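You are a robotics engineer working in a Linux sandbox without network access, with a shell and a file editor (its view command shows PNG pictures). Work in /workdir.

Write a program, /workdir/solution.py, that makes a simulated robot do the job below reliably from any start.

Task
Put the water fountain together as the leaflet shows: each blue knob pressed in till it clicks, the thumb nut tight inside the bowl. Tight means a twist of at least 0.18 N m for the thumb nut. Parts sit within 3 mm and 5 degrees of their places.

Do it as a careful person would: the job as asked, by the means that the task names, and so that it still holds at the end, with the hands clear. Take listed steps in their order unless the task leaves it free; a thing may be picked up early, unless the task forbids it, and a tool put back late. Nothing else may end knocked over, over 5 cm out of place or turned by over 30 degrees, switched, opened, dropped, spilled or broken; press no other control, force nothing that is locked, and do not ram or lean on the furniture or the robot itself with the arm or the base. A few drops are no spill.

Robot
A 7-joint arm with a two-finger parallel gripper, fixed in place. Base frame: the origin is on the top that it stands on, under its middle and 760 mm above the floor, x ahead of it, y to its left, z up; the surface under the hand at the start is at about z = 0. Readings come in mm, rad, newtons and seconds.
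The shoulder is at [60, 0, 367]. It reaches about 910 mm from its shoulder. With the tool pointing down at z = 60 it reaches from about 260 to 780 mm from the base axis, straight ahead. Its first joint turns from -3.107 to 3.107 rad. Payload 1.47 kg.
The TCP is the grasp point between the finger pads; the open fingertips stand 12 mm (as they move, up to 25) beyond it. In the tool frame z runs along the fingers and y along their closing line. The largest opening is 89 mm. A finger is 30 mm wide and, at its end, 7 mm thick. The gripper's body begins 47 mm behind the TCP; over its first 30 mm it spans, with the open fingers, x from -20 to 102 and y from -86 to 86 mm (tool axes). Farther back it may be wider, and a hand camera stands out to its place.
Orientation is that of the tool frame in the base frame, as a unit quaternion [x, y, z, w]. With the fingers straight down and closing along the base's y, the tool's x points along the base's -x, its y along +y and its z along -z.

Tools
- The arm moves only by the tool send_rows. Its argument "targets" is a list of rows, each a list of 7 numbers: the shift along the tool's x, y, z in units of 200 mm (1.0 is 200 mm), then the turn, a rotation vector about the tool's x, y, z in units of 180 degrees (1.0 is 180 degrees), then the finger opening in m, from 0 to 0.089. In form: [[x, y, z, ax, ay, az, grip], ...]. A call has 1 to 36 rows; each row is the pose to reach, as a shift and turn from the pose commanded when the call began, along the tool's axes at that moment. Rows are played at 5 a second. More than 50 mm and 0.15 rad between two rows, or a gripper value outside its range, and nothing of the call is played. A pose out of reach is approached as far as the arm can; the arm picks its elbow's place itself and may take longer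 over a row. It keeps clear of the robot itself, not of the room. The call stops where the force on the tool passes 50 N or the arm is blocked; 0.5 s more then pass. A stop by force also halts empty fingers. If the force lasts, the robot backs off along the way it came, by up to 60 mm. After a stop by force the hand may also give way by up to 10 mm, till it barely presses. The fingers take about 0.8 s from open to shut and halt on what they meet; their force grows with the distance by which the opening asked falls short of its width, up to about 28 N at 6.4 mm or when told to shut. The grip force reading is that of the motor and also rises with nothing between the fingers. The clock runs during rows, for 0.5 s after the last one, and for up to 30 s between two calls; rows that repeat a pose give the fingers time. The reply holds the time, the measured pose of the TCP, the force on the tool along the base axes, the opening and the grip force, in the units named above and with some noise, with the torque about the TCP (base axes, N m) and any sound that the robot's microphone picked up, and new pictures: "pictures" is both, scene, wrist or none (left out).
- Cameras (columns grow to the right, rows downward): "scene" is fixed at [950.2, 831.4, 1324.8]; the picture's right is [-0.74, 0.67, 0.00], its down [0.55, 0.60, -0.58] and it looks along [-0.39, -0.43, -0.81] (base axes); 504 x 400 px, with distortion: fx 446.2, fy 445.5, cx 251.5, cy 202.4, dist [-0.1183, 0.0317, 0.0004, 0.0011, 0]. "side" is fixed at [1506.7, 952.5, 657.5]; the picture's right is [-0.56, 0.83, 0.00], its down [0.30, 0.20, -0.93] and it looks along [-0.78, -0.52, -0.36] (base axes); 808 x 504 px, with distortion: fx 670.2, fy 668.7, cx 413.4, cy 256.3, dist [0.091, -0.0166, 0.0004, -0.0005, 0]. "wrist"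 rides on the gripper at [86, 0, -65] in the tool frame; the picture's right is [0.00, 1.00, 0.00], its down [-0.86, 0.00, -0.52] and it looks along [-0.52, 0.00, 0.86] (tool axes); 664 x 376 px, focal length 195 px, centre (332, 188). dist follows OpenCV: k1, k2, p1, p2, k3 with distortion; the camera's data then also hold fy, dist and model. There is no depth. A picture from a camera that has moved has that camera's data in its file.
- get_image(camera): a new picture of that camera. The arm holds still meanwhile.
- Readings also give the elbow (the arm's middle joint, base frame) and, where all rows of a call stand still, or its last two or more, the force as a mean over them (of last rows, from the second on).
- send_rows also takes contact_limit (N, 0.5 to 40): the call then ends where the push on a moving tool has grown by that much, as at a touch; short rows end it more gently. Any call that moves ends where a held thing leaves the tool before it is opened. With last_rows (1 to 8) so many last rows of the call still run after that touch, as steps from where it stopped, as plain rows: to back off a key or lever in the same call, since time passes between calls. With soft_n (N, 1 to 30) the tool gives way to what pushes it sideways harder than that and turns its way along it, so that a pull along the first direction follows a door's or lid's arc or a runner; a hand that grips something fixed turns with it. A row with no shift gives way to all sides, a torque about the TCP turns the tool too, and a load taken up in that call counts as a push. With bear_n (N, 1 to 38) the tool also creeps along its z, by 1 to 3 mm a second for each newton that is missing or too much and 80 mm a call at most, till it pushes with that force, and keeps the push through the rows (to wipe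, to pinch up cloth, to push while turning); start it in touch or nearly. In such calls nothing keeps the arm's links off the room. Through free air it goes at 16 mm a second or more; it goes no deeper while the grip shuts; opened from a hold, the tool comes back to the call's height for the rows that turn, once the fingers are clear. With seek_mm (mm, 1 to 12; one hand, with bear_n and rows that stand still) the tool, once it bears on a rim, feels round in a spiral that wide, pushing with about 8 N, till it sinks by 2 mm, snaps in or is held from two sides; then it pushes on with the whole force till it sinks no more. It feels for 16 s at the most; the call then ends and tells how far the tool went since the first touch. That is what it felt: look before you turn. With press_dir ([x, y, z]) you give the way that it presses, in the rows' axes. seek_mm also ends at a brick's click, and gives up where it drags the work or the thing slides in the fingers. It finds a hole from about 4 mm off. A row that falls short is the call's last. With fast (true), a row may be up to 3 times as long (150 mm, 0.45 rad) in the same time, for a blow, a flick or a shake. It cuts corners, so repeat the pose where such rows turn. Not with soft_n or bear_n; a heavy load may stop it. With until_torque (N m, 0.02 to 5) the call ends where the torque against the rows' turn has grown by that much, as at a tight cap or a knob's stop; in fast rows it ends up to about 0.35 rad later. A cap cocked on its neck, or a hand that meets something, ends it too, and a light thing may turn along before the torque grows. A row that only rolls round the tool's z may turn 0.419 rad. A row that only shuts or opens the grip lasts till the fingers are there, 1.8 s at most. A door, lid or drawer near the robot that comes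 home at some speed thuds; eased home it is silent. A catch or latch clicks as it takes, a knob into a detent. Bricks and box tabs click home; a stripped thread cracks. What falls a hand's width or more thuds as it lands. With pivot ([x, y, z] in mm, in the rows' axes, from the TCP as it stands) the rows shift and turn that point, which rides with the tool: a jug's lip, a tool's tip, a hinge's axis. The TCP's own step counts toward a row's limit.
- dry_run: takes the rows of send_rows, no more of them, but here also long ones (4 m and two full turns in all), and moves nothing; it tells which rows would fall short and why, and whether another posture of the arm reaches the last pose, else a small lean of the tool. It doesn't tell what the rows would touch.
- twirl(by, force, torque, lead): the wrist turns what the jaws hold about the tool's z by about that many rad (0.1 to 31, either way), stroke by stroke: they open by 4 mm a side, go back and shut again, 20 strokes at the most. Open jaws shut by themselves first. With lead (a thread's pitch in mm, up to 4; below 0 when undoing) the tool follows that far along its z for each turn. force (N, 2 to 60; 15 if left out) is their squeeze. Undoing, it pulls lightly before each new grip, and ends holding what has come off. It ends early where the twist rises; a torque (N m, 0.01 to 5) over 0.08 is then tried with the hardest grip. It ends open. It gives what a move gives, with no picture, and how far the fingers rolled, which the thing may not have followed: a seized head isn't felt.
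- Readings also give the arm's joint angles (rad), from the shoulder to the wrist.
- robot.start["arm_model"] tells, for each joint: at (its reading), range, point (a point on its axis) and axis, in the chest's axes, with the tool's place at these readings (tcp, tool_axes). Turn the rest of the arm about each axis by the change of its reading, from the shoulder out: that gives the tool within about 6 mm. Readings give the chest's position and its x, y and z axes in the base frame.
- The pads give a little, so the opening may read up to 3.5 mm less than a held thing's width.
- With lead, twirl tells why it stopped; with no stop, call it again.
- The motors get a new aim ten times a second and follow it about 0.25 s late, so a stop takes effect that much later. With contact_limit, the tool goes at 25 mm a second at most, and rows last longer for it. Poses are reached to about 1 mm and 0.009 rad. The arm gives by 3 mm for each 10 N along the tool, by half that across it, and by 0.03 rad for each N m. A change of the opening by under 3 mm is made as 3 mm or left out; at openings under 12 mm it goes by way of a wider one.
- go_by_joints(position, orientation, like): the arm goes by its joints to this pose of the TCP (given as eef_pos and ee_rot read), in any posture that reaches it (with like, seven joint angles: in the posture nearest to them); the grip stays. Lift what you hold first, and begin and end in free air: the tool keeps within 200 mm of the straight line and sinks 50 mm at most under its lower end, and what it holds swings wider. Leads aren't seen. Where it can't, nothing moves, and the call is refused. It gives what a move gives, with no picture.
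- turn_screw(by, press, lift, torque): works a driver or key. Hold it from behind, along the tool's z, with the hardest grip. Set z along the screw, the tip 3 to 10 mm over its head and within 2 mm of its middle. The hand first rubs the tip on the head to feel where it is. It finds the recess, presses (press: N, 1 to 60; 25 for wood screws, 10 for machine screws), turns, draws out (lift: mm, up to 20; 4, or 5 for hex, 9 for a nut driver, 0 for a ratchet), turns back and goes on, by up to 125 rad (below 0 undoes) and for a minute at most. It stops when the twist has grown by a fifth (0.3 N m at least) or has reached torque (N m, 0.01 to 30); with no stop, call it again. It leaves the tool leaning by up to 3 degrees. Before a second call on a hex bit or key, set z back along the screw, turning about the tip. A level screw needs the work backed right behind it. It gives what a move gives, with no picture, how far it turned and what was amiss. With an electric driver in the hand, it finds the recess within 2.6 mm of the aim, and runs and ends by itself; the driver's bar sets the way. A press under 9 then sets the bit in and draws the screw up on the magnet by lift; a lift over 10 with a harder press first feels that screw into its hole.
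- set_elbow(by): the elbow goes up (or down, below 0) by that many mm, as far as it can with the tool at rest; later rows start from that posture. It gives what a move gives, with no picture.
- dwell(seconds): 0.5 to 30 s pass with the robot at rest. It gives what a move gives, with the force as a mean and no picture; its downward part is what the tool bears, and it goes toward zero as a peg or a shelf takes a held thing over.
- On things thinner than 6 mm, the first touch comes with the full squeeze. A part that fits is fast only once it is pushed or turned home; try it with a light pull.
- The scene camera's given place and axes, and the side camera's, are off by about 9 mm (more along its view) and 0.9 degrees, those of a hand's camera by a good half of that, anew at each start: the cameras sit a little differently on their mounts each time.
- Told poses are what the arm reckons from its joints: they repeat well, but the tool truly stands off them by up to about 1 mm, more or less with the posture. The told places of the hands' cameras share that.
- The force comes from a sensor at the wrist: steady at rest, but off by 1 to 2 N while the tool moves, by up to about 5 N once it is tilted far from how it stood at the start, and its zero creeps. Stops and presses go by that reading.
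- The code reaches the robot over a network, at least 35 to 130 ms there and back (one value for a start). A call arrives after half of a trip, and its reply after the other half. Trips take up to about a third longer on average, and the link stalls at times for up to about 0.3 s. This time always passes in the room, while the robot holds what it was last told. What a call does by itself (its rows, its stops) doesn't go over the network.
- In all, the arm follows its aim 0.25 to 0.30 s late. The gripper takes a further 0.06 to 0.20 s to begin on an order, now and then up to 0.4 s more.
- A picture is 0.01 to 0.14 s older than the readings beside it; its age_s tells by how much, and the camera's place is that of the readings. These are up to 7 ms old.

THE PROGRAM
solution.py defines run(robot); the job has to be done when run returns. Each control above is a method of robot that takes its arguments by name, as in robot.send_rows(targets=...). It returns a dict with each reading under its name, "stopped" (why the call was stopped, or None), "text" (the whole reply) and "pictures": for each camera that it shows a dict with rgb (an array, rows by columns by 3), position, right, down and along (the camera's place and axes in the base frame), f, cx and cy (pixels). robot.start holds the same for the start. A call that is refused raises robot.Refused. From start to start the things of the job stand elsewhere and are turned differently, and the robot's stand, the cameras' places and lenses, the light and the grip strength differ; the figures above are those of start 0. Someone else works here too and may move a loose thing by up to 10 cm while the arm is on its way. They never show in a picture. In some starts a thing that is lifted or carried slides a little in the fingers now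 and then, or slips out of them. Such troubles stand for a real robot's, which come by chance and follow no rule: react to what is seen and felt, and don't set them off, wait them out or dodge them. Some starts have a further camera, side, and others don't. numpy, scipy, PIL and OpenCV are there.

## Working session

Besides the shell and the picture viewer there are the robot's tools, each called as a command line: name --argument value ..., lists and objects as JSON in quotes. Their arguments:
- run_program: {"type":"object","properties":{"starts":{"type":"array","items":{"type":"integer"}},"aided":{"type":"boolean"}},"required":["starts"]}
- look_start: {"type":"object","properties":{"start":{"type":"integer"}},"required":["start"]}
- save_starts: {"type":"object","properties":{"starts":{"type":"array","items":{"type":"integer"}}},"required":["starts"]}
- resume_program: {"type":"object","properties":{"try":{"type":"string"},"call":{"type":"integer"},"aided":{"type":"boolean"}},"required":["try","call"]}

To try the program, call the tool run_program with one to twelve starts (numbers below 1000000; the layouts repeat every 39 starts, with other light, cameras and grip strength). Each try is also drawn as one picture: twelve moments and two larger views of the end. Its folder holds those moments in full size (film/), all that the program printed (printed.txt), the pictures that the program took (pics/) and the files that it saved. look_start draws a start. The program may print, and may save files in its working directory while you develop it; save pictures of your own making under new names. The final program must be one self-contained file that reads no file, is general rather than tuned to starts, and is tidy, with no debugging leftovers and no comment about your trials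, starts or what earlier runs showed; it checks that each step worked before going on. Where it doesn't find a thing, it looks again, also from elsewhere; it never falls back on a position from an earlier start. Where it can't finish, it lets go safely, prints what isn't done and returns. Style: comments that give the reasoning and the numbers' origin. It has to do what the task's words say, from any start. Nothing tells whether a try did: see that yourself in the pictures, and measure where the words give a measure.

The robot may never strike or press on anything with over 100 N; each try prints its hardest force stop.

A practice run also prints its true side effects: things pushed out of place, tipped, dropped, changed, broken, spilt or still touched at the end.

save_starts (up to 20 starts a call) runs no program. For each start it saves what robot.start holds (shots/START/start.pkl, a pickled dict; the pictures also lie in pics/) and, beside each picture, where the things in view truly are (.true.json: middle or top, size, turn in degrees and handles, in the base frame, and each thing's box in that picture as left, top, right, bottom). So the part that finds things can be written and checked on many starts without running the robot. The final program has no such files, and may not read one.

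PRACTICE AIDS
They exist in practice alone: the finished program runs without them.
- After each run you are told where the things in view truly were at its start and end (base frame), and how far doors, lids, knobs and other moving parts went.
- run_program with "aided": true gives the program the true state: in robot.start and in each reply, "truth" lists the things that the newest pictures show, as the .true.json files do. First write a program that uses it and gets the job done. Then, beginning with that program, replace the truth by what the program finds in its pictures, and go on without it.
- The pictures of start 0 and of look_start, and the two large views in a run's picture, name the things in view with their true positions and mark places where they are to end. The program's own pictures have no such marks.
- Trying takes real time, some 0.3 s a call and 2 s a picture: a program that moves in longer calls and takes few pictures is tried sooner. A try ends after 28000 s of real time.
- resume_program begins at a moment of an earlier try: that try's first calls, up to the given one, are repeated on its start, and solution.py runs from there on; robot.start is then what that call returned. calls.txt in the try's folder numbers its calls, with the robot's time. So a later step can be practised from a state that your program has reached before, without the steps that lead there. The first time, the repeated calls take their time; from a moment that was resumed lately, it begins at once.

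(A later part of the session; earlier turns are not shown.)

```bash
cd /workdir && wc -l src/*.py && cat src/0_head.py src/1_shapes.py
```

```text
   89 src/0_head.py
  108 src/1_shapes.py
  192 src/2_arm.py
  262 src/3_see.py
  188 src/4_find.py
  100 src/5_grasp.py
  184 src/6_bench.py
  266 src/7_job.py
 1389 total
"""Puts the water fountain together in the leaflet's order.

Lengths are in mm and angles in degrees, but for the joints (rad). A pose is a 4x4 matrix in
the base frame, where the table top is z = 0. A part's own frame has its origin in the middle
of its underside and z up, as the part sits in the finished fountain.
"""
import collections
import copy
import itertools

import cv2
import numpy as np
from scipy.spatial.transform import Rotation


class Trouble(Exception):
    """A step did not work out; the text says how."""


# ---------------------------------------------------------------------------------- poses

UP = np.array([0.0, 0.0, 1.0])


def shift(*xyz):
    pose = np.eye(4)
    pose[:3, 3] = np.hstack(xyz)
    return pose


def turn(axis, degrees):
    pose = np.eye(4)
    pose[:3, :3] = Rotation.from_euler(axis, degrees, degrees=True).as_matrix()
    return pose


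def nudge(amounts):
    """The pose for a shift and a rotation vector."""
    pose = shift(amounts[:3])
    pose[:3, :3] = Rotation.from_rotvec(amounts[3:], degrees=True).as_matrix()
    return pose


def inverse(pose):
    return np.linalg.inv(pose)


def carry(pose, points):
    """Points given in the frame of a pose (or of each of many), in the outer frame."""
    return points @ np.swapaxes(pose[..., :3, :3], -1, -2) + pose[..., None, :3, 3]


def unit(vectors):
    return vectors / np.maximum(np.linalg.norm(vectors, axis=-1, keepdims=True), 1e-9)


def bearing(vector):
    return np.degrees(np.arctan2(vector[1], vector[0]))


def heading(yaw):
    return turn("z", yaw)[:3, 0]


def upright(pose):
    return pose[2, 2] > 0.8


def lies(pose):
    return abs(pose[2, 2]) < 0.5


def alike(a, b, distance, degrees):
    """Whether two poses differ by less than a distance and an angle."""
    return apart(a, b) < distance and (a[:3, :3].T @ b[:3, :3]).trace() > 1 + 2 * np.cos(np.radians(degrees))


def apart(a, b):
    return np.linalg.norm(a[:3, 3] - b[:3, 3])


def raised(pose, height):
    return shift(0, 0, height) @ pose


def pointing_down(place, yaw, tilt=0.0):
    """A tool pose with the camera's side towards yaw and the fingers leaning that way by tilt."""
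    return shift(place) @ turn("z", yaw) @ turn("x", 180) @ turn("y", tilt)


# --------------------------------------------------------------------------------- shapes

# Rings (radius, bottom, top, inner radius) that enclose each round part, measured from pictures.
ROUND = {
    "foot": [(72, 0, 21, 0), (34, 21, 34, 0), (19, 34, 115, 0), (10, 115, 136, 0), (4.5, 136, 160, 0)],
    "cross": [(20, 16, 38, 0)],
    "knob": [(4.5, 0, 12, 0), (7.5, 12, 16, 0), (11.3, 16, 34, 0)],
    "washer": [(21, 0, 8, 0)],
    "bowl": [(44, 0, 4.5, 0), (56, 4.5, 20, 42), (62, 20, 42, 52), (64, 42, 75, 59)],
    "nut": [(17, 0, 4, 0), (9.5, 4, 29, 0), (14.5, 29, 49, 0)],
    "sieve": [(58, 0, 3, 0), (66, 3, 18, 52), (8, 3, 32, 0)],
    "lid": [(66, 0, 14, 0), (56, 14, 28, 0), (38, 28, 42, 0), (11.5, 42, 65, 0)],
}
SOCKET_REACH = 92.0                     # from the cross's middle to each of its sockets
SOCKETS = [turn("z", 90 * k) @ shift(SOCKET_REACH, 0, 0) for k in range(4)]
HOLDER_SIZE, HOLE_PITCH = np.array([210.0, 44.0, 20.0]), 55.0
LEAFLET_WIDTH, LEAFLET_LENGTH, LEAFLET_LEAN = 420.0, 295.0, 25.0
SHOULDER = np.array([60.0, 0.0])        # the first joint's axis
WIDE_OPEN = 89.0


# A solid is the pose into its frame, its half sizes and, for a ring, its wall's mean radius.
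def ring(pose, radius, bottom, top, inner=0):
    mean = (radius + inner) / 2 if inner else 0
    return inverse(pose @ shift(0, 0, (bottom + top) / 2)), np.array([radius - mean, (top - bottom) / 2]), mean


def box(pose, low, high):
    low, high = np.array(low, float), np.array(high, float)
    return inverse(pose @ shift((low + high) / 2)), (high - low) / 2, 0


# The robot's own column, the plate under it with the 12 mm that it keeps off that, and its pole.
COLUMN = ring(shift(SHOULDER, 0), 80, 0, 430)
STAND = [COLUMN, box(np.eye(4), (-162, -142, 48), (150, 234, 114)), ring(shift(-115, 165, 0), 30, 0, 1100)]


def solids(kind, pose):
    """The boxes and rings that enclose a thing."""
    if kind == "holder":
        return [box(pose, HOLDER_SIZE * [-.5, -.5, 0], HOLDER_SIZE * [.5, .5, 1])]
    if kind == "leaflet":               # its frame: middle of the lower edge, y to the back
        board = pose @ turn("x", -LEAFLET_LEAN)
        return [box(board, (-LEAFLET_WIDTH / 2, -5, -30), (LEAFLET_WIDTH / 2, 90, LEAFLET_LENGTH))]
    found = [ring(pose, *size) for size in ROUND[kind]]
    if kind == "cross":
        for socket in SOCKETS:
            found += [ring(pose @ socket, 10.5, 16, 38), ring(pose @ socket, 5, 0, 16),
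                      box(pose @ socket, (-SOCKET_REACH, -4.5, 14), (0, 4.5, 36))]
    return found


def skin(kind):
    """Balls (x, y, z, radius) over a part's surface, to test its clearance while it is held."""
    around = np.radians(np.arange(0, 360, 22.5))
    balls = [(radius * np.cos(a), radius * np.sin(a), z, 0)
             for radius, bottom, top, _ in ROUND[kind] for z in (bottom, top) for a in around]
    if kind == "cross":
        for socket in SOCKETS:
            x, y = socket[:2, 3]
            balls += [(x * part, y * part, 26, 10) for part in (.4, .6, .8, 1)] + [(x, y, 5, 5)]
    return np.array(balls)


def fingertip(opening):
    """How far the fingertips stand beyond the TCP: they swing on links 55 long (12 to 25)."""
    return np.sqrt(55.0 ** 2 - (opening / 2 - 9) ** 2) - 30


def hand(opening):
    """Balls (x, y, z, radius) that make up the hand, in the tool frame."""
    tip, balls = fingertip(opening), []
    # A finger is 30 wide; its thickness grows with the distance from its end.
    for back, thick in ((0, 7), (6, 7), (12, 11), (18, 11), (25, 11), (32, 11), (38, 11),
                        (46, 20), (54, 28), (61, 35), (73, 39), (85, 42)):
        across = np.linspace(-15, 15, 6 if back < 40 else 3)
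        balls += [(x, side * (opening / 2 + y), tip - back, 0)
                  for x in across for side in (-1, 1) for y in (0, thick)]
    balls += [(0, y, -67, 21) for y in (-32, -16, 0, 16, 32)]                  # body
    balls += [(0, y, z, 38) for y in (-16, 16) for z in (-105, -135)]
    balls += [(90, y, -74, 24) for y in (-6, 6)]                               # camera
    balls += [(70, 0, -100, 18), (50, 0, -120, 18), (-45, 0, -85, 24), (-45, 0, -107, 24)]
    balls += [(0, 0, z, 47) for z in (-170, -205, -240, -270)]                 # wrist
    return np.array(balls, float)


def gaps(points, radii, obstacles, table=True):
    """For each set of balls (n, k, 3), its least distance from the obstacles and the table."""
    least = (points[..., 2] - radii).min(-1) if table else np.full(len(points), np.inf)
    low = points.min(1) - radii.max() - 60
    high = points.max(1) + radii.max() + 60
    for into, half, mean in obstacles:
        middle, reach = -into[:3, :3].T @ into[:3, 3], np.linalg.norm(half) + mean
        near = np.flatnonzero(((low < middle + reach) & (high > middle - reach)).all(1))
        local = carry(into, points[near])
        if len(half) == 2:
            local = np.stack([np.hypot(local[..., 0], local[..., 1]) - mean, local[..., 2]], -1)
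        out = np.abs(local) - half
        distance = np.linalg.norm(np.maximum(out, 0), axis=-1) + np.minimum(out.max(-1), 0)
        least[near] = np.minimum(least[near], (distance - radii).min(-1))
    return least


def clearance(poses, balls, obstacles, table=True):
    """The least gap at each tool pose, for balls that ride with the tool."""
    return gaps(carry(np.array(poses), balls[:, :3]), balls[:, 3], obstacles, table)
```

```bash
cd /workdir && cat src/2_arm.py src/3_see.py
```

```text
# ------------------------------------------------------------------------------------ arm

class Kinematics:
    """The arm's model from robot.start, for many postures at once."""

    def __init__(self, start):
        model, chest = start["arm_model"], np.array(start["chest position"])
        self.rest = np.array(model["at"])
        self.low, self.high = np.array(model["range"]).T
        self.points = np.array(model["point"]) + chest
        self.axes = unit(np.array(model["axis"]))
        self.crosses = np.array([np.cross(np.eye(3), axis) for axis in self.axes])
        self.tool = shift(np.array(model["tcp"]) + chest)
        self.tool[:3, :3] = Rotation.from_matrix(np.array(model["tool_axes"]).T).as_matrix()

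    def forward(self, joints):
        """Tool poses, and the points and axes of the joints."""
        angles = (np.atleast_2d(joints) - self.rest)[:, :, None, None]
        link, points, axes = np.tile(np.eye(4), (len(angles), 1, 1)), [], []
        for i, (point, axis, cross) in enumerate(zip(self.points, self.axes, self.crosses)):
            points.append(link[:, :3, :3] @ point + link[:, :3, 3])
            axes.append(link[:, :3, :3] @ axis)
            link[:, :3, :3] = link[:, :3, :3] @ (np.eye(3) + np.sin(angles[:, i]) * cross
                                                 + (1 - np.cos(angles[:, i])) * (cross @ cross))
            link[:, :3, 3] = points[-1] - link[:, :3, :3] @ point
        return link @ self.tool, np.stack(points, 1), np.stack(axes, 1)

    def solve(self, goals, joints, steps=30, pull=0.0):
        """Damped least squares from the given joints; pull draws the elbow up on the way.

        Returns the joints and whether they reach the goal within their ranges.
        """
        joints = np.array(np.atleast_2d(joints), float)
        for step in range(steps):
            poses, points, axes = self.forward(joints)
            # 300 mm, the length of a link, count as much as 1 rad.
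            miss = np.hstack([(goals[:, :3, 3] - poses[:, :3, 3]) / 300, Rotation.from_matrix(
                goals[:, :3, :3] @ poses[:, :3, :3].transpose(0, 2, 1)).as_rotvec()])
            across = np.concatenate([np.cross(axes, poses[:, None, :3, 3] - points) / 300, axes], 2)
            jacobian = across.transpose(0, 2, 1)
            wish = np.zeros_like(joints)
            if step < steps - 6:
                wish[:, 2] = -pull * joints[:, 2]
            rest = miss[..., None] - jacobian @ wish[..., None]
            change = (across @ np.linalg.solve(jacobian @ across + 2e-4 * np.eye(6), rest))[..., 0]
            change += wish
            joints += change / np.maximum(1, np.abs(change).max(1, keepdims=True) / 0.4)
            joints[:, ::2] = (joints[:, ::2] + np.pi) % (2 * np.pi) - np.pi
            joints[:, 1::2] = np.clip(joints[:, 1::2], self.low[1::2], self.high[1::2])
        inside = ((joints > self.low + 0.05) & (joints < self.high - 0.05)).all(1)
        return joints, inside & (np.linalg.norm(miss, axis=1) < 0.003)

    def postures(self, goals):
        """For each goal the easiest posture, elbow up, and its cost (inf: out of reach)."""
        goals = np.repeat(np.array(goals), 3, 0)
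        joints = np.tile([0, 0, 0, 2.2, 0, 1.0, 0], (len(goals), 1))
        wrists = goals[:, :3, 3] - 250 * goals[:, :3, 2]
        joints[:, 0] = np.arctan2(wrists[:, 1] - SHOULDER[1], wrists[:, 0] - SHOULDER[0])
        joints[:, 4] = np.tile([-1.3, 0, 1.3], len(goals) // 3)
        joints, reached = self.solve(goals, joints, 36, pull=0.3)
        # Rows need room to either side of every joint, and a wrist that is not stretched out.
        room = np.minimum(joints - self.low, self.high - joints)
        cost = (joints ** 2 @ [0.02, 0, 1, 0, 0.15, 0, 0.06]
                + 15 * (np.maximum(0.45 - room, 0) ** 2).sum(1)
                + 2 * np.maximum(0.4 - joints[:, 5], 0) + 3 * np.maximum(1.1 - joints[:, 3], 0))
        cost = np.where(reached, cost, np.inf).reshape(-1, 3)
        return joints.reshape(-1, 3, 7)[np.arange(len(cost)), cost.argmin(1)], cost.min(1)

    def link_gaps(self, joints, obstacles):
        """The least gap of the elbow and the forearm; off its column the robot keeps by itself."""
        obstacles = [solid for solid in obstacles if solid is not COLUMN]
        points = self.forward(joints)[1]
        along = np.linspace(0, 1, 6)[:, None]
        line = points[:, 3:4] * (1 - along) + points[:, 5:6] * along
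        return gaps(line, np.array([85.0, 85, 80, 70, 65, 60]), obstacles)


class Arm:
    """Moves the tool and keeps the newest readings."""

    def __init__(self, robot):
        self.robot, self.model, self.sounds = robot, Kinematics(robot.start), []
        self.holding = 0.0                      # the width of what the fingers hold
        self.read(robot.start)
        self.grip = self.width

    def read(self, reply, aim=None):
        """Takes in a reply. The tool scatters by 0.4 mm round its aim, so moves count from that."""
        self.reply, self.stopped = reply, reply["stopped"]
        self.pose = shift(reply["eef_pos"])
        self.pose[:3, :3] = Rotation.from_quat(reply["ee_rot"]).as_matrix()
        self.aim = self.pose if aim is None or self.stopped or apart(aim, self.pose) > 3 else aim
        self.joints, self.width = np.array(reply["joint angles"]), reply["width"]
        self.force = np.array(reply.get("mean force", reply["contact_force"]))
        self.sounds += [line for line in reply["text"].splitlines() if line.startswith("heard")]
        if self.holding and (self.width < self.holding - 3 or "left the tool" in reply["text"]):
            self.holding = 0.0
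            raise Trouble("a part slipped out of the fingers")

    def send(self, steps, **options):
        """Plays rows, given as poses relative to the tool."""
        rows = [[*(step[:3, 3] / 200), *(Rotation.from_matrix(step[:3, :3]).as_rotvec() / np.pi),
                 self.grip / 1000] for step in steps]
        self.read(self.robot.send_rows(targets=np.array(rows).tolist(), **options),
                  None if "bear_n" in options else self.aim @ steps[-1])

    def line(self, goal, speed=150.0, **options):
        """Goes straight to a pose (speed in mm/s); False if the tool is stopped or falls short."""
        step = inverse(self.aim) @ goal
        way, spin = step[:3, 3], Rotation.from_matrix(step[:3, :3]).as_rotvec(degrees=True)
        # Rows are played at 5 a second, 36 to a call, and may turn by 8.6 degrees each.
        count = int(max(np.linalg.norm(way) * 5 / speed, np.linalg.norm(spin) / 7)) + 1
        poses = [self.aim @ nudge(np.append(way, spin) * k / count) for k in range(1, count + 1)]
        for first in range(0, count, 36):
            self.send(inverse(self.aim) @ poses[first:first + 36], **options)
            if self.stopped:
                return False
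        return apart(self.pose, goal) < 4

    def jaws(self, opening):
        self.grip, self.holding = min(opening, WIDE_OPEN), 0.0
        self.send([np.eye(4)] * 2)

    def press(self, newtons, **options):
        """Bears straight down with a force."""
        self.send([np.eye(4)] * 10, bear_n=newtons, press_dir=(-self.pose[2, :3]).tolist(), **options)

    def twirl(self, **options):
        """Turns what is between the fingers stroke by stroke; returns how far they rolled (rad)."""
        self.holding = 0.0
        self.read(self.robot.twirl(**options))
        self.grip = self.width
        return self.reply["fingers rolled"]

    def twist(self):
        """The mean moment about the vertical: on a tight nut, single readings scatter by 0.1 N m."""
        moments = []
        for _ in range(6):
            self.send([np.eye(4)])
            moments.append(self.reply["moment"][2])
        return np.mean(moments)

    def route(self, goal, balls, obstacles):
        """A way up, across and down to the goal, as low as is clear: two corners, and postures."""
        last, cost = self.model.postures([goal])
        if not np.isfinite(cost[0]):
            raise Trouble("a place is out of the arm's reach")
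        ends = np.array([self.aim, goal])
        # Pass things at 25 mm, but for the ends, which may lie nearer to something.
        end_gaps = np.minimum(clearance(ends, balls, obstacles) - 1, 25)
        best = None
        # Stretching the arm on the way swings the elbow clear of the pole behind it.
        for height, stretch in itertools.product(np.arange(min(ends[:, 2, 3]), 520, 30), (0, 0.3, 0.6)):
            tops = ends.copy()
            tops[:, 2, 3] = np.maximum(tops[:, 2, 3], height)
            corners, reached = self.model.solve(tops, [self.joints, last[0]], 14)
            if not reached.all():
                continue
            middle = corners.mean(0) + stretch * np.array([0, 1, 0, -1, 0, 0, 0])
            across = np.vstack([np.linspace(corners[0], middle, 13), np.linspace(middle, corners[1], 13)[1:]])
            poses = self.model.forward(across)[0]
            from_ends = np.linalg.norm(poses[:, None, :3, 3] - ends[:, :3, 3], axis=2)
            needed = np.minimum((end_gaps + 0.3 * from_ends).min(1), 25)
            spare = min((clearance(poses, balls, obstacles) - needed).min(),
                        self.model.link_gaps(across, obstacles).min())
            if best is None or spare > best[0] + 1:
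                # Legs of up to 0.9 rad keep the robot's own way close to the one checked here.
                swing = np.abs(corners[1] - corners[0]).max()
                legs = 1 if swing < 0.9 and not stretch else 2 * int(swing / 1.8 + 1)
                best = spare, tops, across[24 // legs::24 // legs]
            if spare >= 0:
                break
        if best is None or best[0] < -15:
            raise Trouble("the arm has no clear way")
        return best[1:]

    def travel(self, goal, balls, obstacles):
        """Goes to a pose in free air, in an easy posture; False if something stopped the arm."""
        tops, postures = self.route(goal, balls, obstacles)
        if apart(self.pose, tops[0]) > 3 and not self.line(tops[0]):
            return False
        for joints, pose in zip(postures, [*self.model.forward(postures)[0][:-1], tops[1]]):
            try:
                self.read(self.robot.go_by_joints(
                    position=pose[:3, 3].tolist(), like=joints.tolist(),
                    orientation=Rotation.from_matrix(pose[:3, :3]).as_quat().tolist()), pose)
            except self.robot.Refused:
                self.line(pose)
            if self.stopped:
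                return False
        return apart(self.pose, goal) < 3 or self.line(goal)

# ---------------------------------------------------------------------------------- sight

CAMERA_AT = np.array([86.0, 0.0, -65.0])        # in the tool frame


def looking_from(place, yaw, tilt=15.0):
    """The tool pose that puts the camera at a place. At this tilt it sees 28 degrees ahead."""
    return pointing_down(place, yaw, tilt) @ shift(-CAMERA_AT)


def wood_colour(picture):
    """The table's colour in this light: the mean of the warmer, but not the warmest, pixels."""
    pixels = cv2.blur(picture["rgb"], (3, 3))[:220:3, ::3].reshape(-1, 3) + 1.0
    warmth = pixels[:, 0] / pixels[:, 2]
    low, high = np.percentile(warmth, [55, 90])
    wood = pixels[(warmth >= low) & (warmth <= high)].mean(0)
    return wood / wood.sum()


class View:
    """One picture of the hand camera, with the places of the camera and the fingers."""

    def __init__(self, picture, tool, opening, wood, mount):
        self.told = shift(picture["position"])
        self.told[:3, :3] = Rotation.from_matrix(np.transpose(
            [picture["right"], picture["down"], picture["along"]])).as_matrix()
        self.camera, self.tool, self.opening = self.told @ mount, tool, opening
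        self.focal, self.middle = picture["f"], np.array([picture["cx"], picture["cy"]]) - 0.5
        rgb = cv2.GaussianBlur(picture["rgb"].astype(np.float32), (0, 0), 0.6)
        self.size = np.array(rgb.shape[1::-1])
        # Colours are taken against the wood's, which cancels the light's cast. The floor
        # under the brightness keeps the noise of dark pixels, as between the planks, small.
        self.light = rgb.sum(2) + 0.15 * np.percentile(rgb.sum(2), 70)
        red, green, blue = np.moveaxis(rgb / wood.astype(np.float32) / self.light[..., None], 2, 0)
        self.cool, rosy = blue - (red + green) / 2, red - green
        # Each level is 0 on wood and about 1 on its material. Measured (cool, rosy): steel,
        # marble and glass (0.3, -0.1), blue (1.2, -0.3), brass (-0.4, 0.1), cork (-0.1, 0.1).
        shade = np.log(self.light)
        self.levels = {"grey": (self.cool - 2 * rosy) / 0.45,
                       "blue": (self.cool - 0.5) / 0.5,
                       "brass": (-self.cool - 0.08) / 0.22,
                       "cork": (rosy + 0.2 * np.minimum(self.cool, 0) - 0.01) / 0.06,
                       "dark": (cv2.GaussianBlur(shade, (0, 0), 10) - shade) / 0.5}
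        self.shares, self.covered = {}, np.zeros(rgb.shape[:2], np.uint8)

    def past(self, covers):
        """This view without the pixels that some convex sets of points cover."""
        view = copy.copy(self)
        view.covered = self.covered.copy()
        for points in covers:
            points = points[(points - self.camera[:3, 3]) @ self.camera[:3, 2] > 10]
            if len(points) > 2:
                corners = cv2.convexHull(self.project(points).round().astype(np.int32))
                cv2.fillConvexPoly(view.covered, corners, 1)
        return view

    def share(self, colour, blur):
        """How much of each pixel's neighbourhood has this colour, from 0 to 1."""
        if (colour, blur) not in self.shares:
            level = np.clip(self.levels[colour], 0, 1)
            self.shares[colour, blur] = cv2.GaussianBlur(level, (0, 0), blur)
        return self.shares[colour, blur]

    def project(self, points):
        local = (points - self.camera[:3, 3]) @ self.camera[:3, :3]
        return local[..., :2] / np.maximum(local[..., 2:], 1) * self.focal + self.middle

    def shows(self, points):
        """Which points lie in the picture, not covered and not behind the hand."""
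        pixels = self.project(points)
        column, row = np.moveaxis(np.clip(pixels + 0.5, 0, self.size - 1).astype(int), -1, 0)
        seen = ((pixels > 3) & (pixels < self.size - 4)).all(-1) & (self.covered[row, column] == 0)
        seen &= (points - self.camera[:3, 3]) @ self.camera[:3, 2] > 20
        eye = (self.camera[:3, 3] - self.tool[:3, 3]) @ self.tool[:3, :3]
        rays = (points - self.camera[:3, 3]) @ self.tool[:3, :3]
        for x in np.linspace(-16, 16, 7):       # where each ray passes through the fingers' width
            part = (x - eye[0]) / np.minimum(rays[..., 0], -1e-6)
            aside = np.abs(eye[1] + part * rays[..., 1]) - self.opening / 2
            back = fingertip(self.opening) - eye[2] - part * rays[..., 2]
            thick = np.interp(back, [8, 12, 34, 55], [9, 13, 14, 45])
            seen &= (part > 1) | (back < -2) | ((back < 48) & ((aside < -1.5) | (aside > thick)))
        return seen

    def steepness(self, points):
        return -unit(points - self.camera[:3, 3])[..., 2]


def sample(image, pixels):
    """An image's values at an (n, m, 2) array of places."""
    return cv2.remap(image, pixels.astype(np.float32), None, cv2.INTER_LINEAR,
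                     borderMode=cv2.BORDER_REPLICATE)


def table_grid(step, height=0.0):
    """Points over the part of the table that the arm works on."""
    x, y = np.meshgrid(np.arange(-80, 780, step), np.arange(-700, 860, step), indexing="ij")
    return np.dstack([x, y, np.full(x.shape, height)]).astype(float)


def calibrate(views):
    """Finds how the camera truly sits on the hand, which is up to about 10 mm off the told.

    Laid onto the table, all pictures must show the planks and their grain in the same places.
    That takes pictures from two heights and with the hand turned both ways.
    """
    mount, bare = np.eye(4), []
    for view in views:
        other = (np.abs(cv2.medianBlur(view.cool, 5) - 0.03) > 0.17).astype(np.uint8)
        other = cv2.dilate(cv2.morphologyEx(other, cv2.MORPH_OPEN, np.ones((5, 5))), np.ones((13, 13)))
        bare.append(1 - other.astype(np.float32))
    for step, blur in [(6, 1.7)] * 4 + [(4, 1.2)] * 6 + [(2.5, 1.0)] * 6:
        grid, shades, weights, effects = table_grid(step), [], [], []
        grid = grid[grid[:, 0, 0] > 160][:, np.abs(grid[0, :, 1] - 100) < 520]
        for view, wood in zip(views, bare):
            view.camera = view.told @ mount
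            pixels, rays = view.project(grid), grid - view.camera[:3, 3]
            smooth = cv2.GaussianBlur(view.light, (0, 0), 0.5 * step * view.focal / view.camera[2, 3])
            flat = sample(smooth, pixels)
            shade = cv2.GaussianBlur(flat, (0, 0), blur) / cv2.GaussianBlur(flat, (0, 0), 3 * blur)
            usable = view.shows(grid) & (view.steepness(grid) > 0.6) & (sample(wood, pixels) > 0.99)
            by_x, by_y = np.gradient(shade, step)
            slope = np.dstack([by_x, by_y, -(by_x * rays[..., 0] + by_y * rays[..., 1]) / rays[..., 2]])
            axes = view.camera[:3, :3]
            effects.append(-np.dstack([slope @ axes, np.radians(np.cross(rays, slope) @ axes)]))
            weights.append(cv2.erode(usable.astype(np.float32), np.ones((7, 7))))
            shades.append(shade)
        shades, weights, effects = np.array(shades), np.array(weights), np.array(effects)
        for _ in range(2):                      # the second time, what disagrees counts less
            misfit = shades - (weights * shades).sum(0) / (weights.sum(0) + 1e-6)
            weights = weights / (1 + (misfit / 0.14) ** 2)
        effects -= (weights[..., None] * effects).sum(0) / (weights.sum(0)[..., None] + 1e-6)
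        used = weights > 0
        weighted = effects[used].T * weights[used]
        mount = mount @ nudge(-1.3 * np.linalg.solve(weighted @ effects[used] + 1e-4 * np.eye(6),
                                                     weighted @ misfit[used]))
    for view in views:
        view.camera = view.told @ mount
    return mount


def lathe(*profile, at=np.eye(4)):
    """Corner points of a convex turned piece, from its (radius, height) pairs."""
    around = np.radians(np.arange(0, 360, 6))
    return carry(at, np.array([(r * np.cos(a), r * np.sin(a), z) for r, z in profile for a in around]))


def block(half_x, half_y, bottom, top, at=np.eye(4)):
    return carry(at, np.array(list(itertools.product((-half_x, half_x), (-half_y, half_y), (bottom, top)))))


def outline(pieces, pose, view):
    """Visible points on the outlines of convex pieces: colour, place, pixel, outward normal."""
    drawn = []
    for colour, corners in pieces:
        points = carry(pose, corners)
        pixels = view.project(points)
        order = cv2.convexHull(pixels.astype(np.float32), returnPoints=False)[:, 0]
        loop = np.append(order, order[0])
        sides = np.diff(pixels[loop], axis=0)
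        normals = unit(sides[:, ::-1] * [1, -1])
        run = np.append(0, np.cumsum(np.linalg.norm(sides, axis=1)))
        count = int(np.clip(run[-1] / 2.5, 12, 110))
        at = (np.arange(count) + 0.5) * run[-1] / count
        places = np.stack([np.interp(at, run, points[loop, k]) for k in range(3)], 1)
        drawn.append((colour, np.linalg.norm(points.mean(0) - view.camera[:3, 3]), pixels[order],
                      normals, places, normals[np.searchsorted(run, at).clip(1, len(order)) - 1]))
    found = []
    for piece in drawn:
        colour, distance, _, _, places, outward = piece
        pixels, keep = view.project(places), view.shows(places)
        for other in drawn:
            if other is not piece and (other[0] == colour or other[1] < distance):
                beyond = (pixels + outward) @ other[3].T - (other[2] * other[3]).sum(1)
                keep &= beyond.max(1) > 0
        if colour and keep.any():
            found.append((colour, places[keep], pixels[keep], outward[keep]))
    return found


class Edges:
    """A part's outline points of one colour in one view, and how they move with the part."""

    def __init__(self, view, colour, outlines, frame):
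        self.view, self.colour = view, colour
        places, self.pixels, self.outward = (
            np.vstack([found[k] for found in outlines if found[0] == colour]) for k in (1, 2, 3))
        axes = frame[:3, :3].T
        moves = [np.broadcast_to(axis, places.shape) for axis in axes]
        moves += [np.radians(np.cross(axis, places - frame[:3, 3])) for axis in axes]
        self.rates = (view.project(places + 0.01 * np.array(moves)) - self.pixels) / 0.01

    def contrast(self, trials, blur):
        """For each trial move, how much more of the colour lies inside than outside."""
        pixels = self.pixels + np.tensordot(trials, self.rates, 1)
        share, aside = self.view.share(self.colour, blur), self.outward * (1.5 * blur + 0.5)
        return (sample(share, pixels - aside) - sample(share, pixels + aside)).sum(1)

    def offsets(self, reach):
        """How far out the picture's edge lies from each point (pixels), and its strength."""
        steps = np.arange(-reach, reach + 0.01, 0.25)
        pixels = self.pixels[:, None] + steps[:, None] * self.outward[:, None]
        level, aside = self.view.levels[self.colour], self.outward[:, None] * 0.75
        drop = np.maximum(sample(level, pixels - aside) - sample(level, pixels + aside), 0)
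        peak = np.maximum(drop - 0.6 * drop.max(1, keepdims=True), 0) + 1e-9
        return peak @ steps / peak.sum(1), np.minimum(drop.max(1) / 0.4, 1)


def edges_of(pieces, pose, views, frame):
    found = []
    for view in views:
        outlines = outline(pieces, pose, view)
        found += [Edges(view, colour, outlines, frame) for colour in sorted({o[0] for o in outlines})]
    return found


def match(edges, trials, blur):
    """The mean contrast at each trial move, about 0.5 to 1 for a part that is there.

    Each colour counts alike, so that a small piece can tell similar parts apart.
    """
    groups = [[e for e in edges if e.colour == colour] for colour in sorted({e.colour for e in edges})]
    scores = [sum(e.contrast(trials, blur) for e in group) / (sum(len(e.pixels) for e in group) + 4)
              for group in groups]
    return np.mean(scores, 0) if scores else np.zeros(len(trials))


def likeness(pieces, pose, views, blur=0.7):
    return match(edges_of(pieces, pose, views, pose), np.zeros((1, 6)), blur)[0]


TRIALS = np.vstack([np.zeros(6), np.random.default_rng(0).uniform(-1, 1, (3000, 6))])


def fit(pieces, pose, views, frame, spans, polish=True):
    """Moves a pose until the pieces' outlines lie on the pictures' edges; returns it and its match.

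    It may shift along and turn about the frame's axes, by about the six spans (mm, degrees).
    """
    spans, moved = np.array(spans, float), np.zeros(6)
    trials = TRIALS[:int(min(len(TRIALS), 8 ** np.count_nonzero(spans)))] * spans

    def current():
        return frame @ nudge(moved) @ inverse(frame) @ pose

    def edges():
        return edges_of(pieces, current(), views, frame @ shift(moved[:3]))

    for scale, blur in ((1, 2.0), (0.35, 1.0)):
        moved += scale * trials[match(edges(), scale * trials, blur).argmax()]
    for reach in (3, 2.5, 2, 2) if polish else ():
        # Least squares across the edges. The spans hold what the pictures leave open.
        stiffness = np.diag(4 / np.maximum(spans, 1e-4) ** 2)
        pull = -stiffness @ moved
        for group in edges():
            offset, strength = group.offsets(reach)
            across = (group.rates * group.outward).sum(-1)
            weighted = across * strength / (1 + (offset / (0.4 * reach)) ** 2)
            stiffness, pull = stiffness + weighted @ across.T, pull + weighted @ offset
        moved += np.linalg.solve(stiffness, pull)
    return current(), likeness(pieces, current(), views)
```

```bash
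cd /workdir && cat src/4_find.py
```

```text
# ----------------------------------------------------------------------- what parts look like

def rod(start, end, radius):
    """Corner points of a round bar in the x-z plane."""
    return np.vstack([lathe((radius, 0), at=shift(x, 0, z) @ turn("y", 90))[::6] for x, z in (start, end)])


# Convex pieces and their colours, measured from close pictures. A piece with no colour only
# hides what is behind it. The sides of steel parts mirror the wood, so only their tops count.
SPIGOT = [("brass", block(6.8, 6.8, 114.5, 136)), ("brass", lathe((4, 136), (4, 159), (3, 160)))]
LOOKS = {
    "foot": [("grey", lathe((72, 0), (72, 17), (69, 20))), ("", lathe((18, 110), (18, 114.5))),
             ("", lathe((14, 30), (14, 110)))] + SPIGOT,
    "cross": [("grey", lathe((20, 32), (20, 36.5), (18.5, 38)))] + [
        ("grey", carry(socket @ shift(-SOCKET_REACH, 0, 0), piece)) for socket in SOCKETS for piece in (
            rod((20, 26.5), (50, 31.5), 3.7), rod((50, 31.5), (82, 26.5), 3.7),
            lathe((10.3, 36), (9.5, 38), at=shift(SOCKET_REACH, 0, 0)))],
    "knob": [("blue", lathe((9.5, 16), (11.3, 18.5), (11.3, 31), (8.5, 34))),
             ("brass", lathe((7.5, 12), (7.5, 16))), ("brass", lathe((3.5, 0), (4.5, 1), (4.5, 12)))],
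    "washer": [("cork", lathe((21, 0), (21, 8))), ("dark", lathe((4.8, 8)))],
    "bowl": [("grey", lathe((64, 62), (64, 75)))],      # under its band it is as clear as air
    "nut": [("brass", lathe((17, 0), (17, 4))), ("brass", lathe((9.5, 4), (9.5, 29))),
            ("brass", lathe((12, 29), (14.5, 31.5), (14.5, 47), (12.5, 49)))],
    "sieve": [("grey", lathe((66, 16), (66, 18)))],
    "lid": [("grey", lathe((66, 6), (60, 18), (48, 30), (30, 40), (12, 44))),
            ("blue", lathe((9, 45), (11.5, 50), (11.5, 59), (9, 63), (4, 65)))],
    "holder": [("cork", block(105, 22, 0, 20))] + [
        ("dark", block(5.2, 5.2, 20, 20.1, shift(x * HOLE_PITCH, 0, 0))) for x in (-1.5, -0.5, 0.5, 1.5)],
    "leaflet": [("grey", block(LEAFLET_WIDTH / 2, 1, 0, LEAFLET_LENGTH, turn("x", -LEAFLET_LEAN)))],
}

# The round patch by which each part is first noticed: its colour, height in the part and radius.
MARKS = {"foot": ("grey", 18, 72), "cross": ("grey", 37, 20), "knob": ("blue", 25, 11),
         "washer": ("cork", 7, 21), "bowl": ("grey", 70, 64), "nut": ("brass", 25, 17),
         "sieve": ("grey", 17, 66), "lid": ("blue", 56, 11)}


def lying(kind, height, slope=0.0):
    """A part on its side, with its mark over the origin and its top towards +x."""
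    return shift(0, 0, height) @ turn("y", 90 + slope) @ shift(0, 0, -MARKS[kind][1])


def on_its_head(kind):
    return shift(0, 0, ROUND[kind][-1][2]) @ turn("x", 180)


# The ways in which a part can rest on a level, and the turn after which each looks the same.
RESTS = {kind: [(np.eye(4), 0)] for kind in MARKS}
RESTS["cross"] = [(np.eye(4), 90)]
RESTS["knob"] = [(lying("knob", 11.3), 360), (on_its_head("knob"), 0)]
RESTS["nut"] = [(lying("nut", 15.5, 3), 360), (np.eye(4), 0), (on_its_head("nut"), 0)]
IN_HOLDER = (shift(0, 0, 8), 0)         # a knob with its stem in one of the holes


def looks(kind, pose):
    """The pieces to look for; the head of an upright knob hides the rest of it."""
    return LOOKS[kind][:1] if kind == "knob" and upright(pose) else LOOKS[kind]


def mark_of(kind, pose):
    return (pose @ shift(0, 0, MARKS[kind][1] if kind in MARKS else 0))[:3, 3]


def plan_view(views, colour, height, step):
    """The share of a colour at each place of a level, the steepest view counting the most."""
    grid = table_grid(step, height)
    total, weights = 0, 1e-3
    for view in views:
        weight = view.shows(grid) * np.maximum(view.steepness(grid), 0) ** 4
        total = total + weight * sample(view.share(colour, 0.7), view.project(grid))
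        weights = weights + weight
    return (total / weights).astype(np.float32)


def peaks(scores, step, spacing, count):
    """The best places of a map made on table_grid, at least spacing apart."""
    grid, scores, found = table_grid(step)[..., :2], scores.copy(), []
    for _ in range(count):
        best = np.unravel_index(scores.argmax(), scores.shape)
        if scores[best] < 0.15:
            break
        found.append(grid[best])
        scores[np.linalg.norm(grid - grid[best], axis=2) < spacing] = 0
    return found


def patch_scores(plan, inner, outer):
    """How much more of a colour lies within one mask than within another, at each place."""
    return cv2.filter2D(plan, -1, inner / inner.sum() - outer / outer.sum())


def best_rest(kind, place, views, rests, known=np.eye(4)):
    """The pose and match of a part whose mark is within 8 mm of the place, however it rests.

    Of the yaws at which it looks the same, it gets the one nearest to a known pose's.
    """
    tries, first = [], bearing(known[:3, 0] if upright(known) else known[:3, 2])
    for rest, period in rests:
        for yaw in first + np.arange(-period / 2, period / 2 or 1, 22.5):
            pose = shift(place, 0) @ turn("z", yaw) @ rest
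            spans = (8, 8, 0, 0, 0, 14 if period else 0)
            tries.append(fit(looks(kind, pose), pose, views, shift(place, 0), spans, polish=False) + (period,))
    pose, _, period = max(tries, key=lambda found: found[1])
    for spans in ((3, 3, 0, 0, 0, 10 if period else 0), (2, 2, 0, 0, 0, 8 if period else 0)):
        pose, score = fit(looks(kind, pose), pose, views, shift(mark_of(kind, pose)), spans)
    return pose, score


def gauge(kind, pose, views):
    """How far over a pose a part is seen to be (from -6 to 30 mm), and its match there."""
    rises = np.arange(-6, 30, 1.5)
    scores = [likeness(LOOKS[kind], raised(pose, rise), views, 1.2) for rise in rises]
    found, score = fit(LOOKS[kind], raised(pose, rises[np.argmax(scores)]), views, pose, (0.5, 0.5, 2, 0, 0, 0))
    return found[2, 3] - pose[2, 3], score


def steepest(views, place):
    """The two views that look down on a place best; at a slant the table's sheen looks grey."""
    point = np.array([place])
    seeing = [view for view in views if view.shows(point)[0]]
    return sorted(seeing, key=lambda view: (view.camera[2, 3] - place[2]) / view.steepness(point)[0] ** 4)[:2]


def likely_places(kind, views, count, floor=0.0, middle=(0, 0), reach=np.inf):
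    """Where on a level, within reach of a middle, a part's mark may be; the likeliest first."""
    colour, _, radius = MARKS[kind]
    height, step = floor + mark_of(kind, RESTS[kind][0][0])[2], 3
    x, y = np.mgrid[-33:34, -33:34] * step
    across, plan = np.hypot(x, y), plan_view(views, colour, height, step)
    masks = [(across <= radius, (across > radius + 3) & (across < radius + 14))]
    if kind == "cross":                 # its hub alone is too like any grey corner
        asides = [np.abs(np.dstack([x, y]) @ turn("z", yaw)[:2, :2]).min(2) for yaw in range(0, 90, 5)]
        masks = [((aside < 5) & (across < 98), (np.abs(aside - 16) < 4) & (across < 98)) for aside in asides]
    scores = np.max([patch_scores(plan, inner, outer) for inner, outer in masks], 0)
    scores[np.linalg.norm(table_grid(step)[..., :2] - middle, axis=2) > reach] = 0
    return [np.append(place, height) for place in peaks(scores, step, max(radius, 20), count)]


def fit_holder(pose, views):
    """A knob in the holder or a knot in the table may put its row of holes off by one."""
    frames = [pose @ shift(along * HOLE_PITCH, 0, 0) for along in (0, -1, 1)]
    return max((fit(LOOKS["holder"], frame, views, frame, (6, 6, 0, 0, 0, 3)) for frame in frames),
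               key=lambda one: one[1])


def search_long(kind, views):
    """The pose and match of the holder, by its row of holes, or of the leaflet, by its lower edge."""
    step = 3 if kind == "holder" else 8
    plan = plan_view(views, *(("dark", 20) if kind == "holder" else ("grey", 0)), step)
    x, y = np.mgrid[-36:37, -36:37] * step
    tries = []
    for yaw in range(0, 180 if kind == "holder" else 360, 3):
        along, back = np.moveaxis(np.dstack([x, y]) @ turn("z", yaw)[:2, :2], 2, 0)
        if kind == "holder":
            inner = (np.abs(np.abs(np.abs(along) - HOLE_PITCH) - HOLE_PITCH / 2) < 5) & (np.abs(back) < 5)
            outer = (np.abs(along) < 100) & (np.abs(back) < 5) & ~inner
        else:
            inner = (np.abs(along) < LEAFLET_WIDTH / 2) & (back > 0) & (back < 40)
            outer = (np.abs(along) < LEAFLET_WIDTH / 2 + 30) & (back > -30) & (back < 30) & ~inner
        scores = patch_scores(plan, inner, outer)
        tries += [(scores.max(), yaw, place) for place in peaks(scores, step, 0, 1)]
    found = [(None, 0.0)]
    for _, yaw, place in sorted(tries, key=lambda one: -one[0])[:3]:
        frame = shift(place, 0) @ turn("z", yaw)
        found.append(fit_holder(frame, steepest(views, frame[:3, 3])) if kind == "holder"
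                     else fit(LOOKS[kind], frame, views, frame, (16, 16, 0, 0, 0, 3)))
    return max(found, key=lambda one: one[1])


def spigot_yaw(place, views):
    """How the foot's square spigot is turned, from the edges of its top as seen from above."""
    x, y = np.mgrid[-40:41, -40:41] * 0.3
    grid, total = np.dstack([x + place[0], y + place[1], np.full(x.shape, 136.0)]), 0
    for view in views:
        by_x, by_y = np.gradient(cv2.GaussianBlur(sample(view.cool, view.project(grid)), (0, 0), 1.5))
        slopes = (by_x + 1j * by_y)[np.abs(np.hypot(x, y) - 8) < 2.5]
        # Four times their angle is the same for all four sides.
        total += (slopes ** 4 / (np.abs(slopes) ** 2 + 1e-12)).sum()
    return np.degrees(np.angle(total)) / 4


def hulls(kind, pose):
    """Convex sets of points that cover a thing in a picture; the flat holder hides nothing."""
    pieces = [lathe((radius, bottom), (radius, top)) for radius, bottom, top, _ in ROUND.get(kind, [])]
    if kind in ("cross", "leaflet"):
        pieces += [corners for _, corners in LOOKS[kind]]
    return [carry(pose, corners) for corners in pieces]
```

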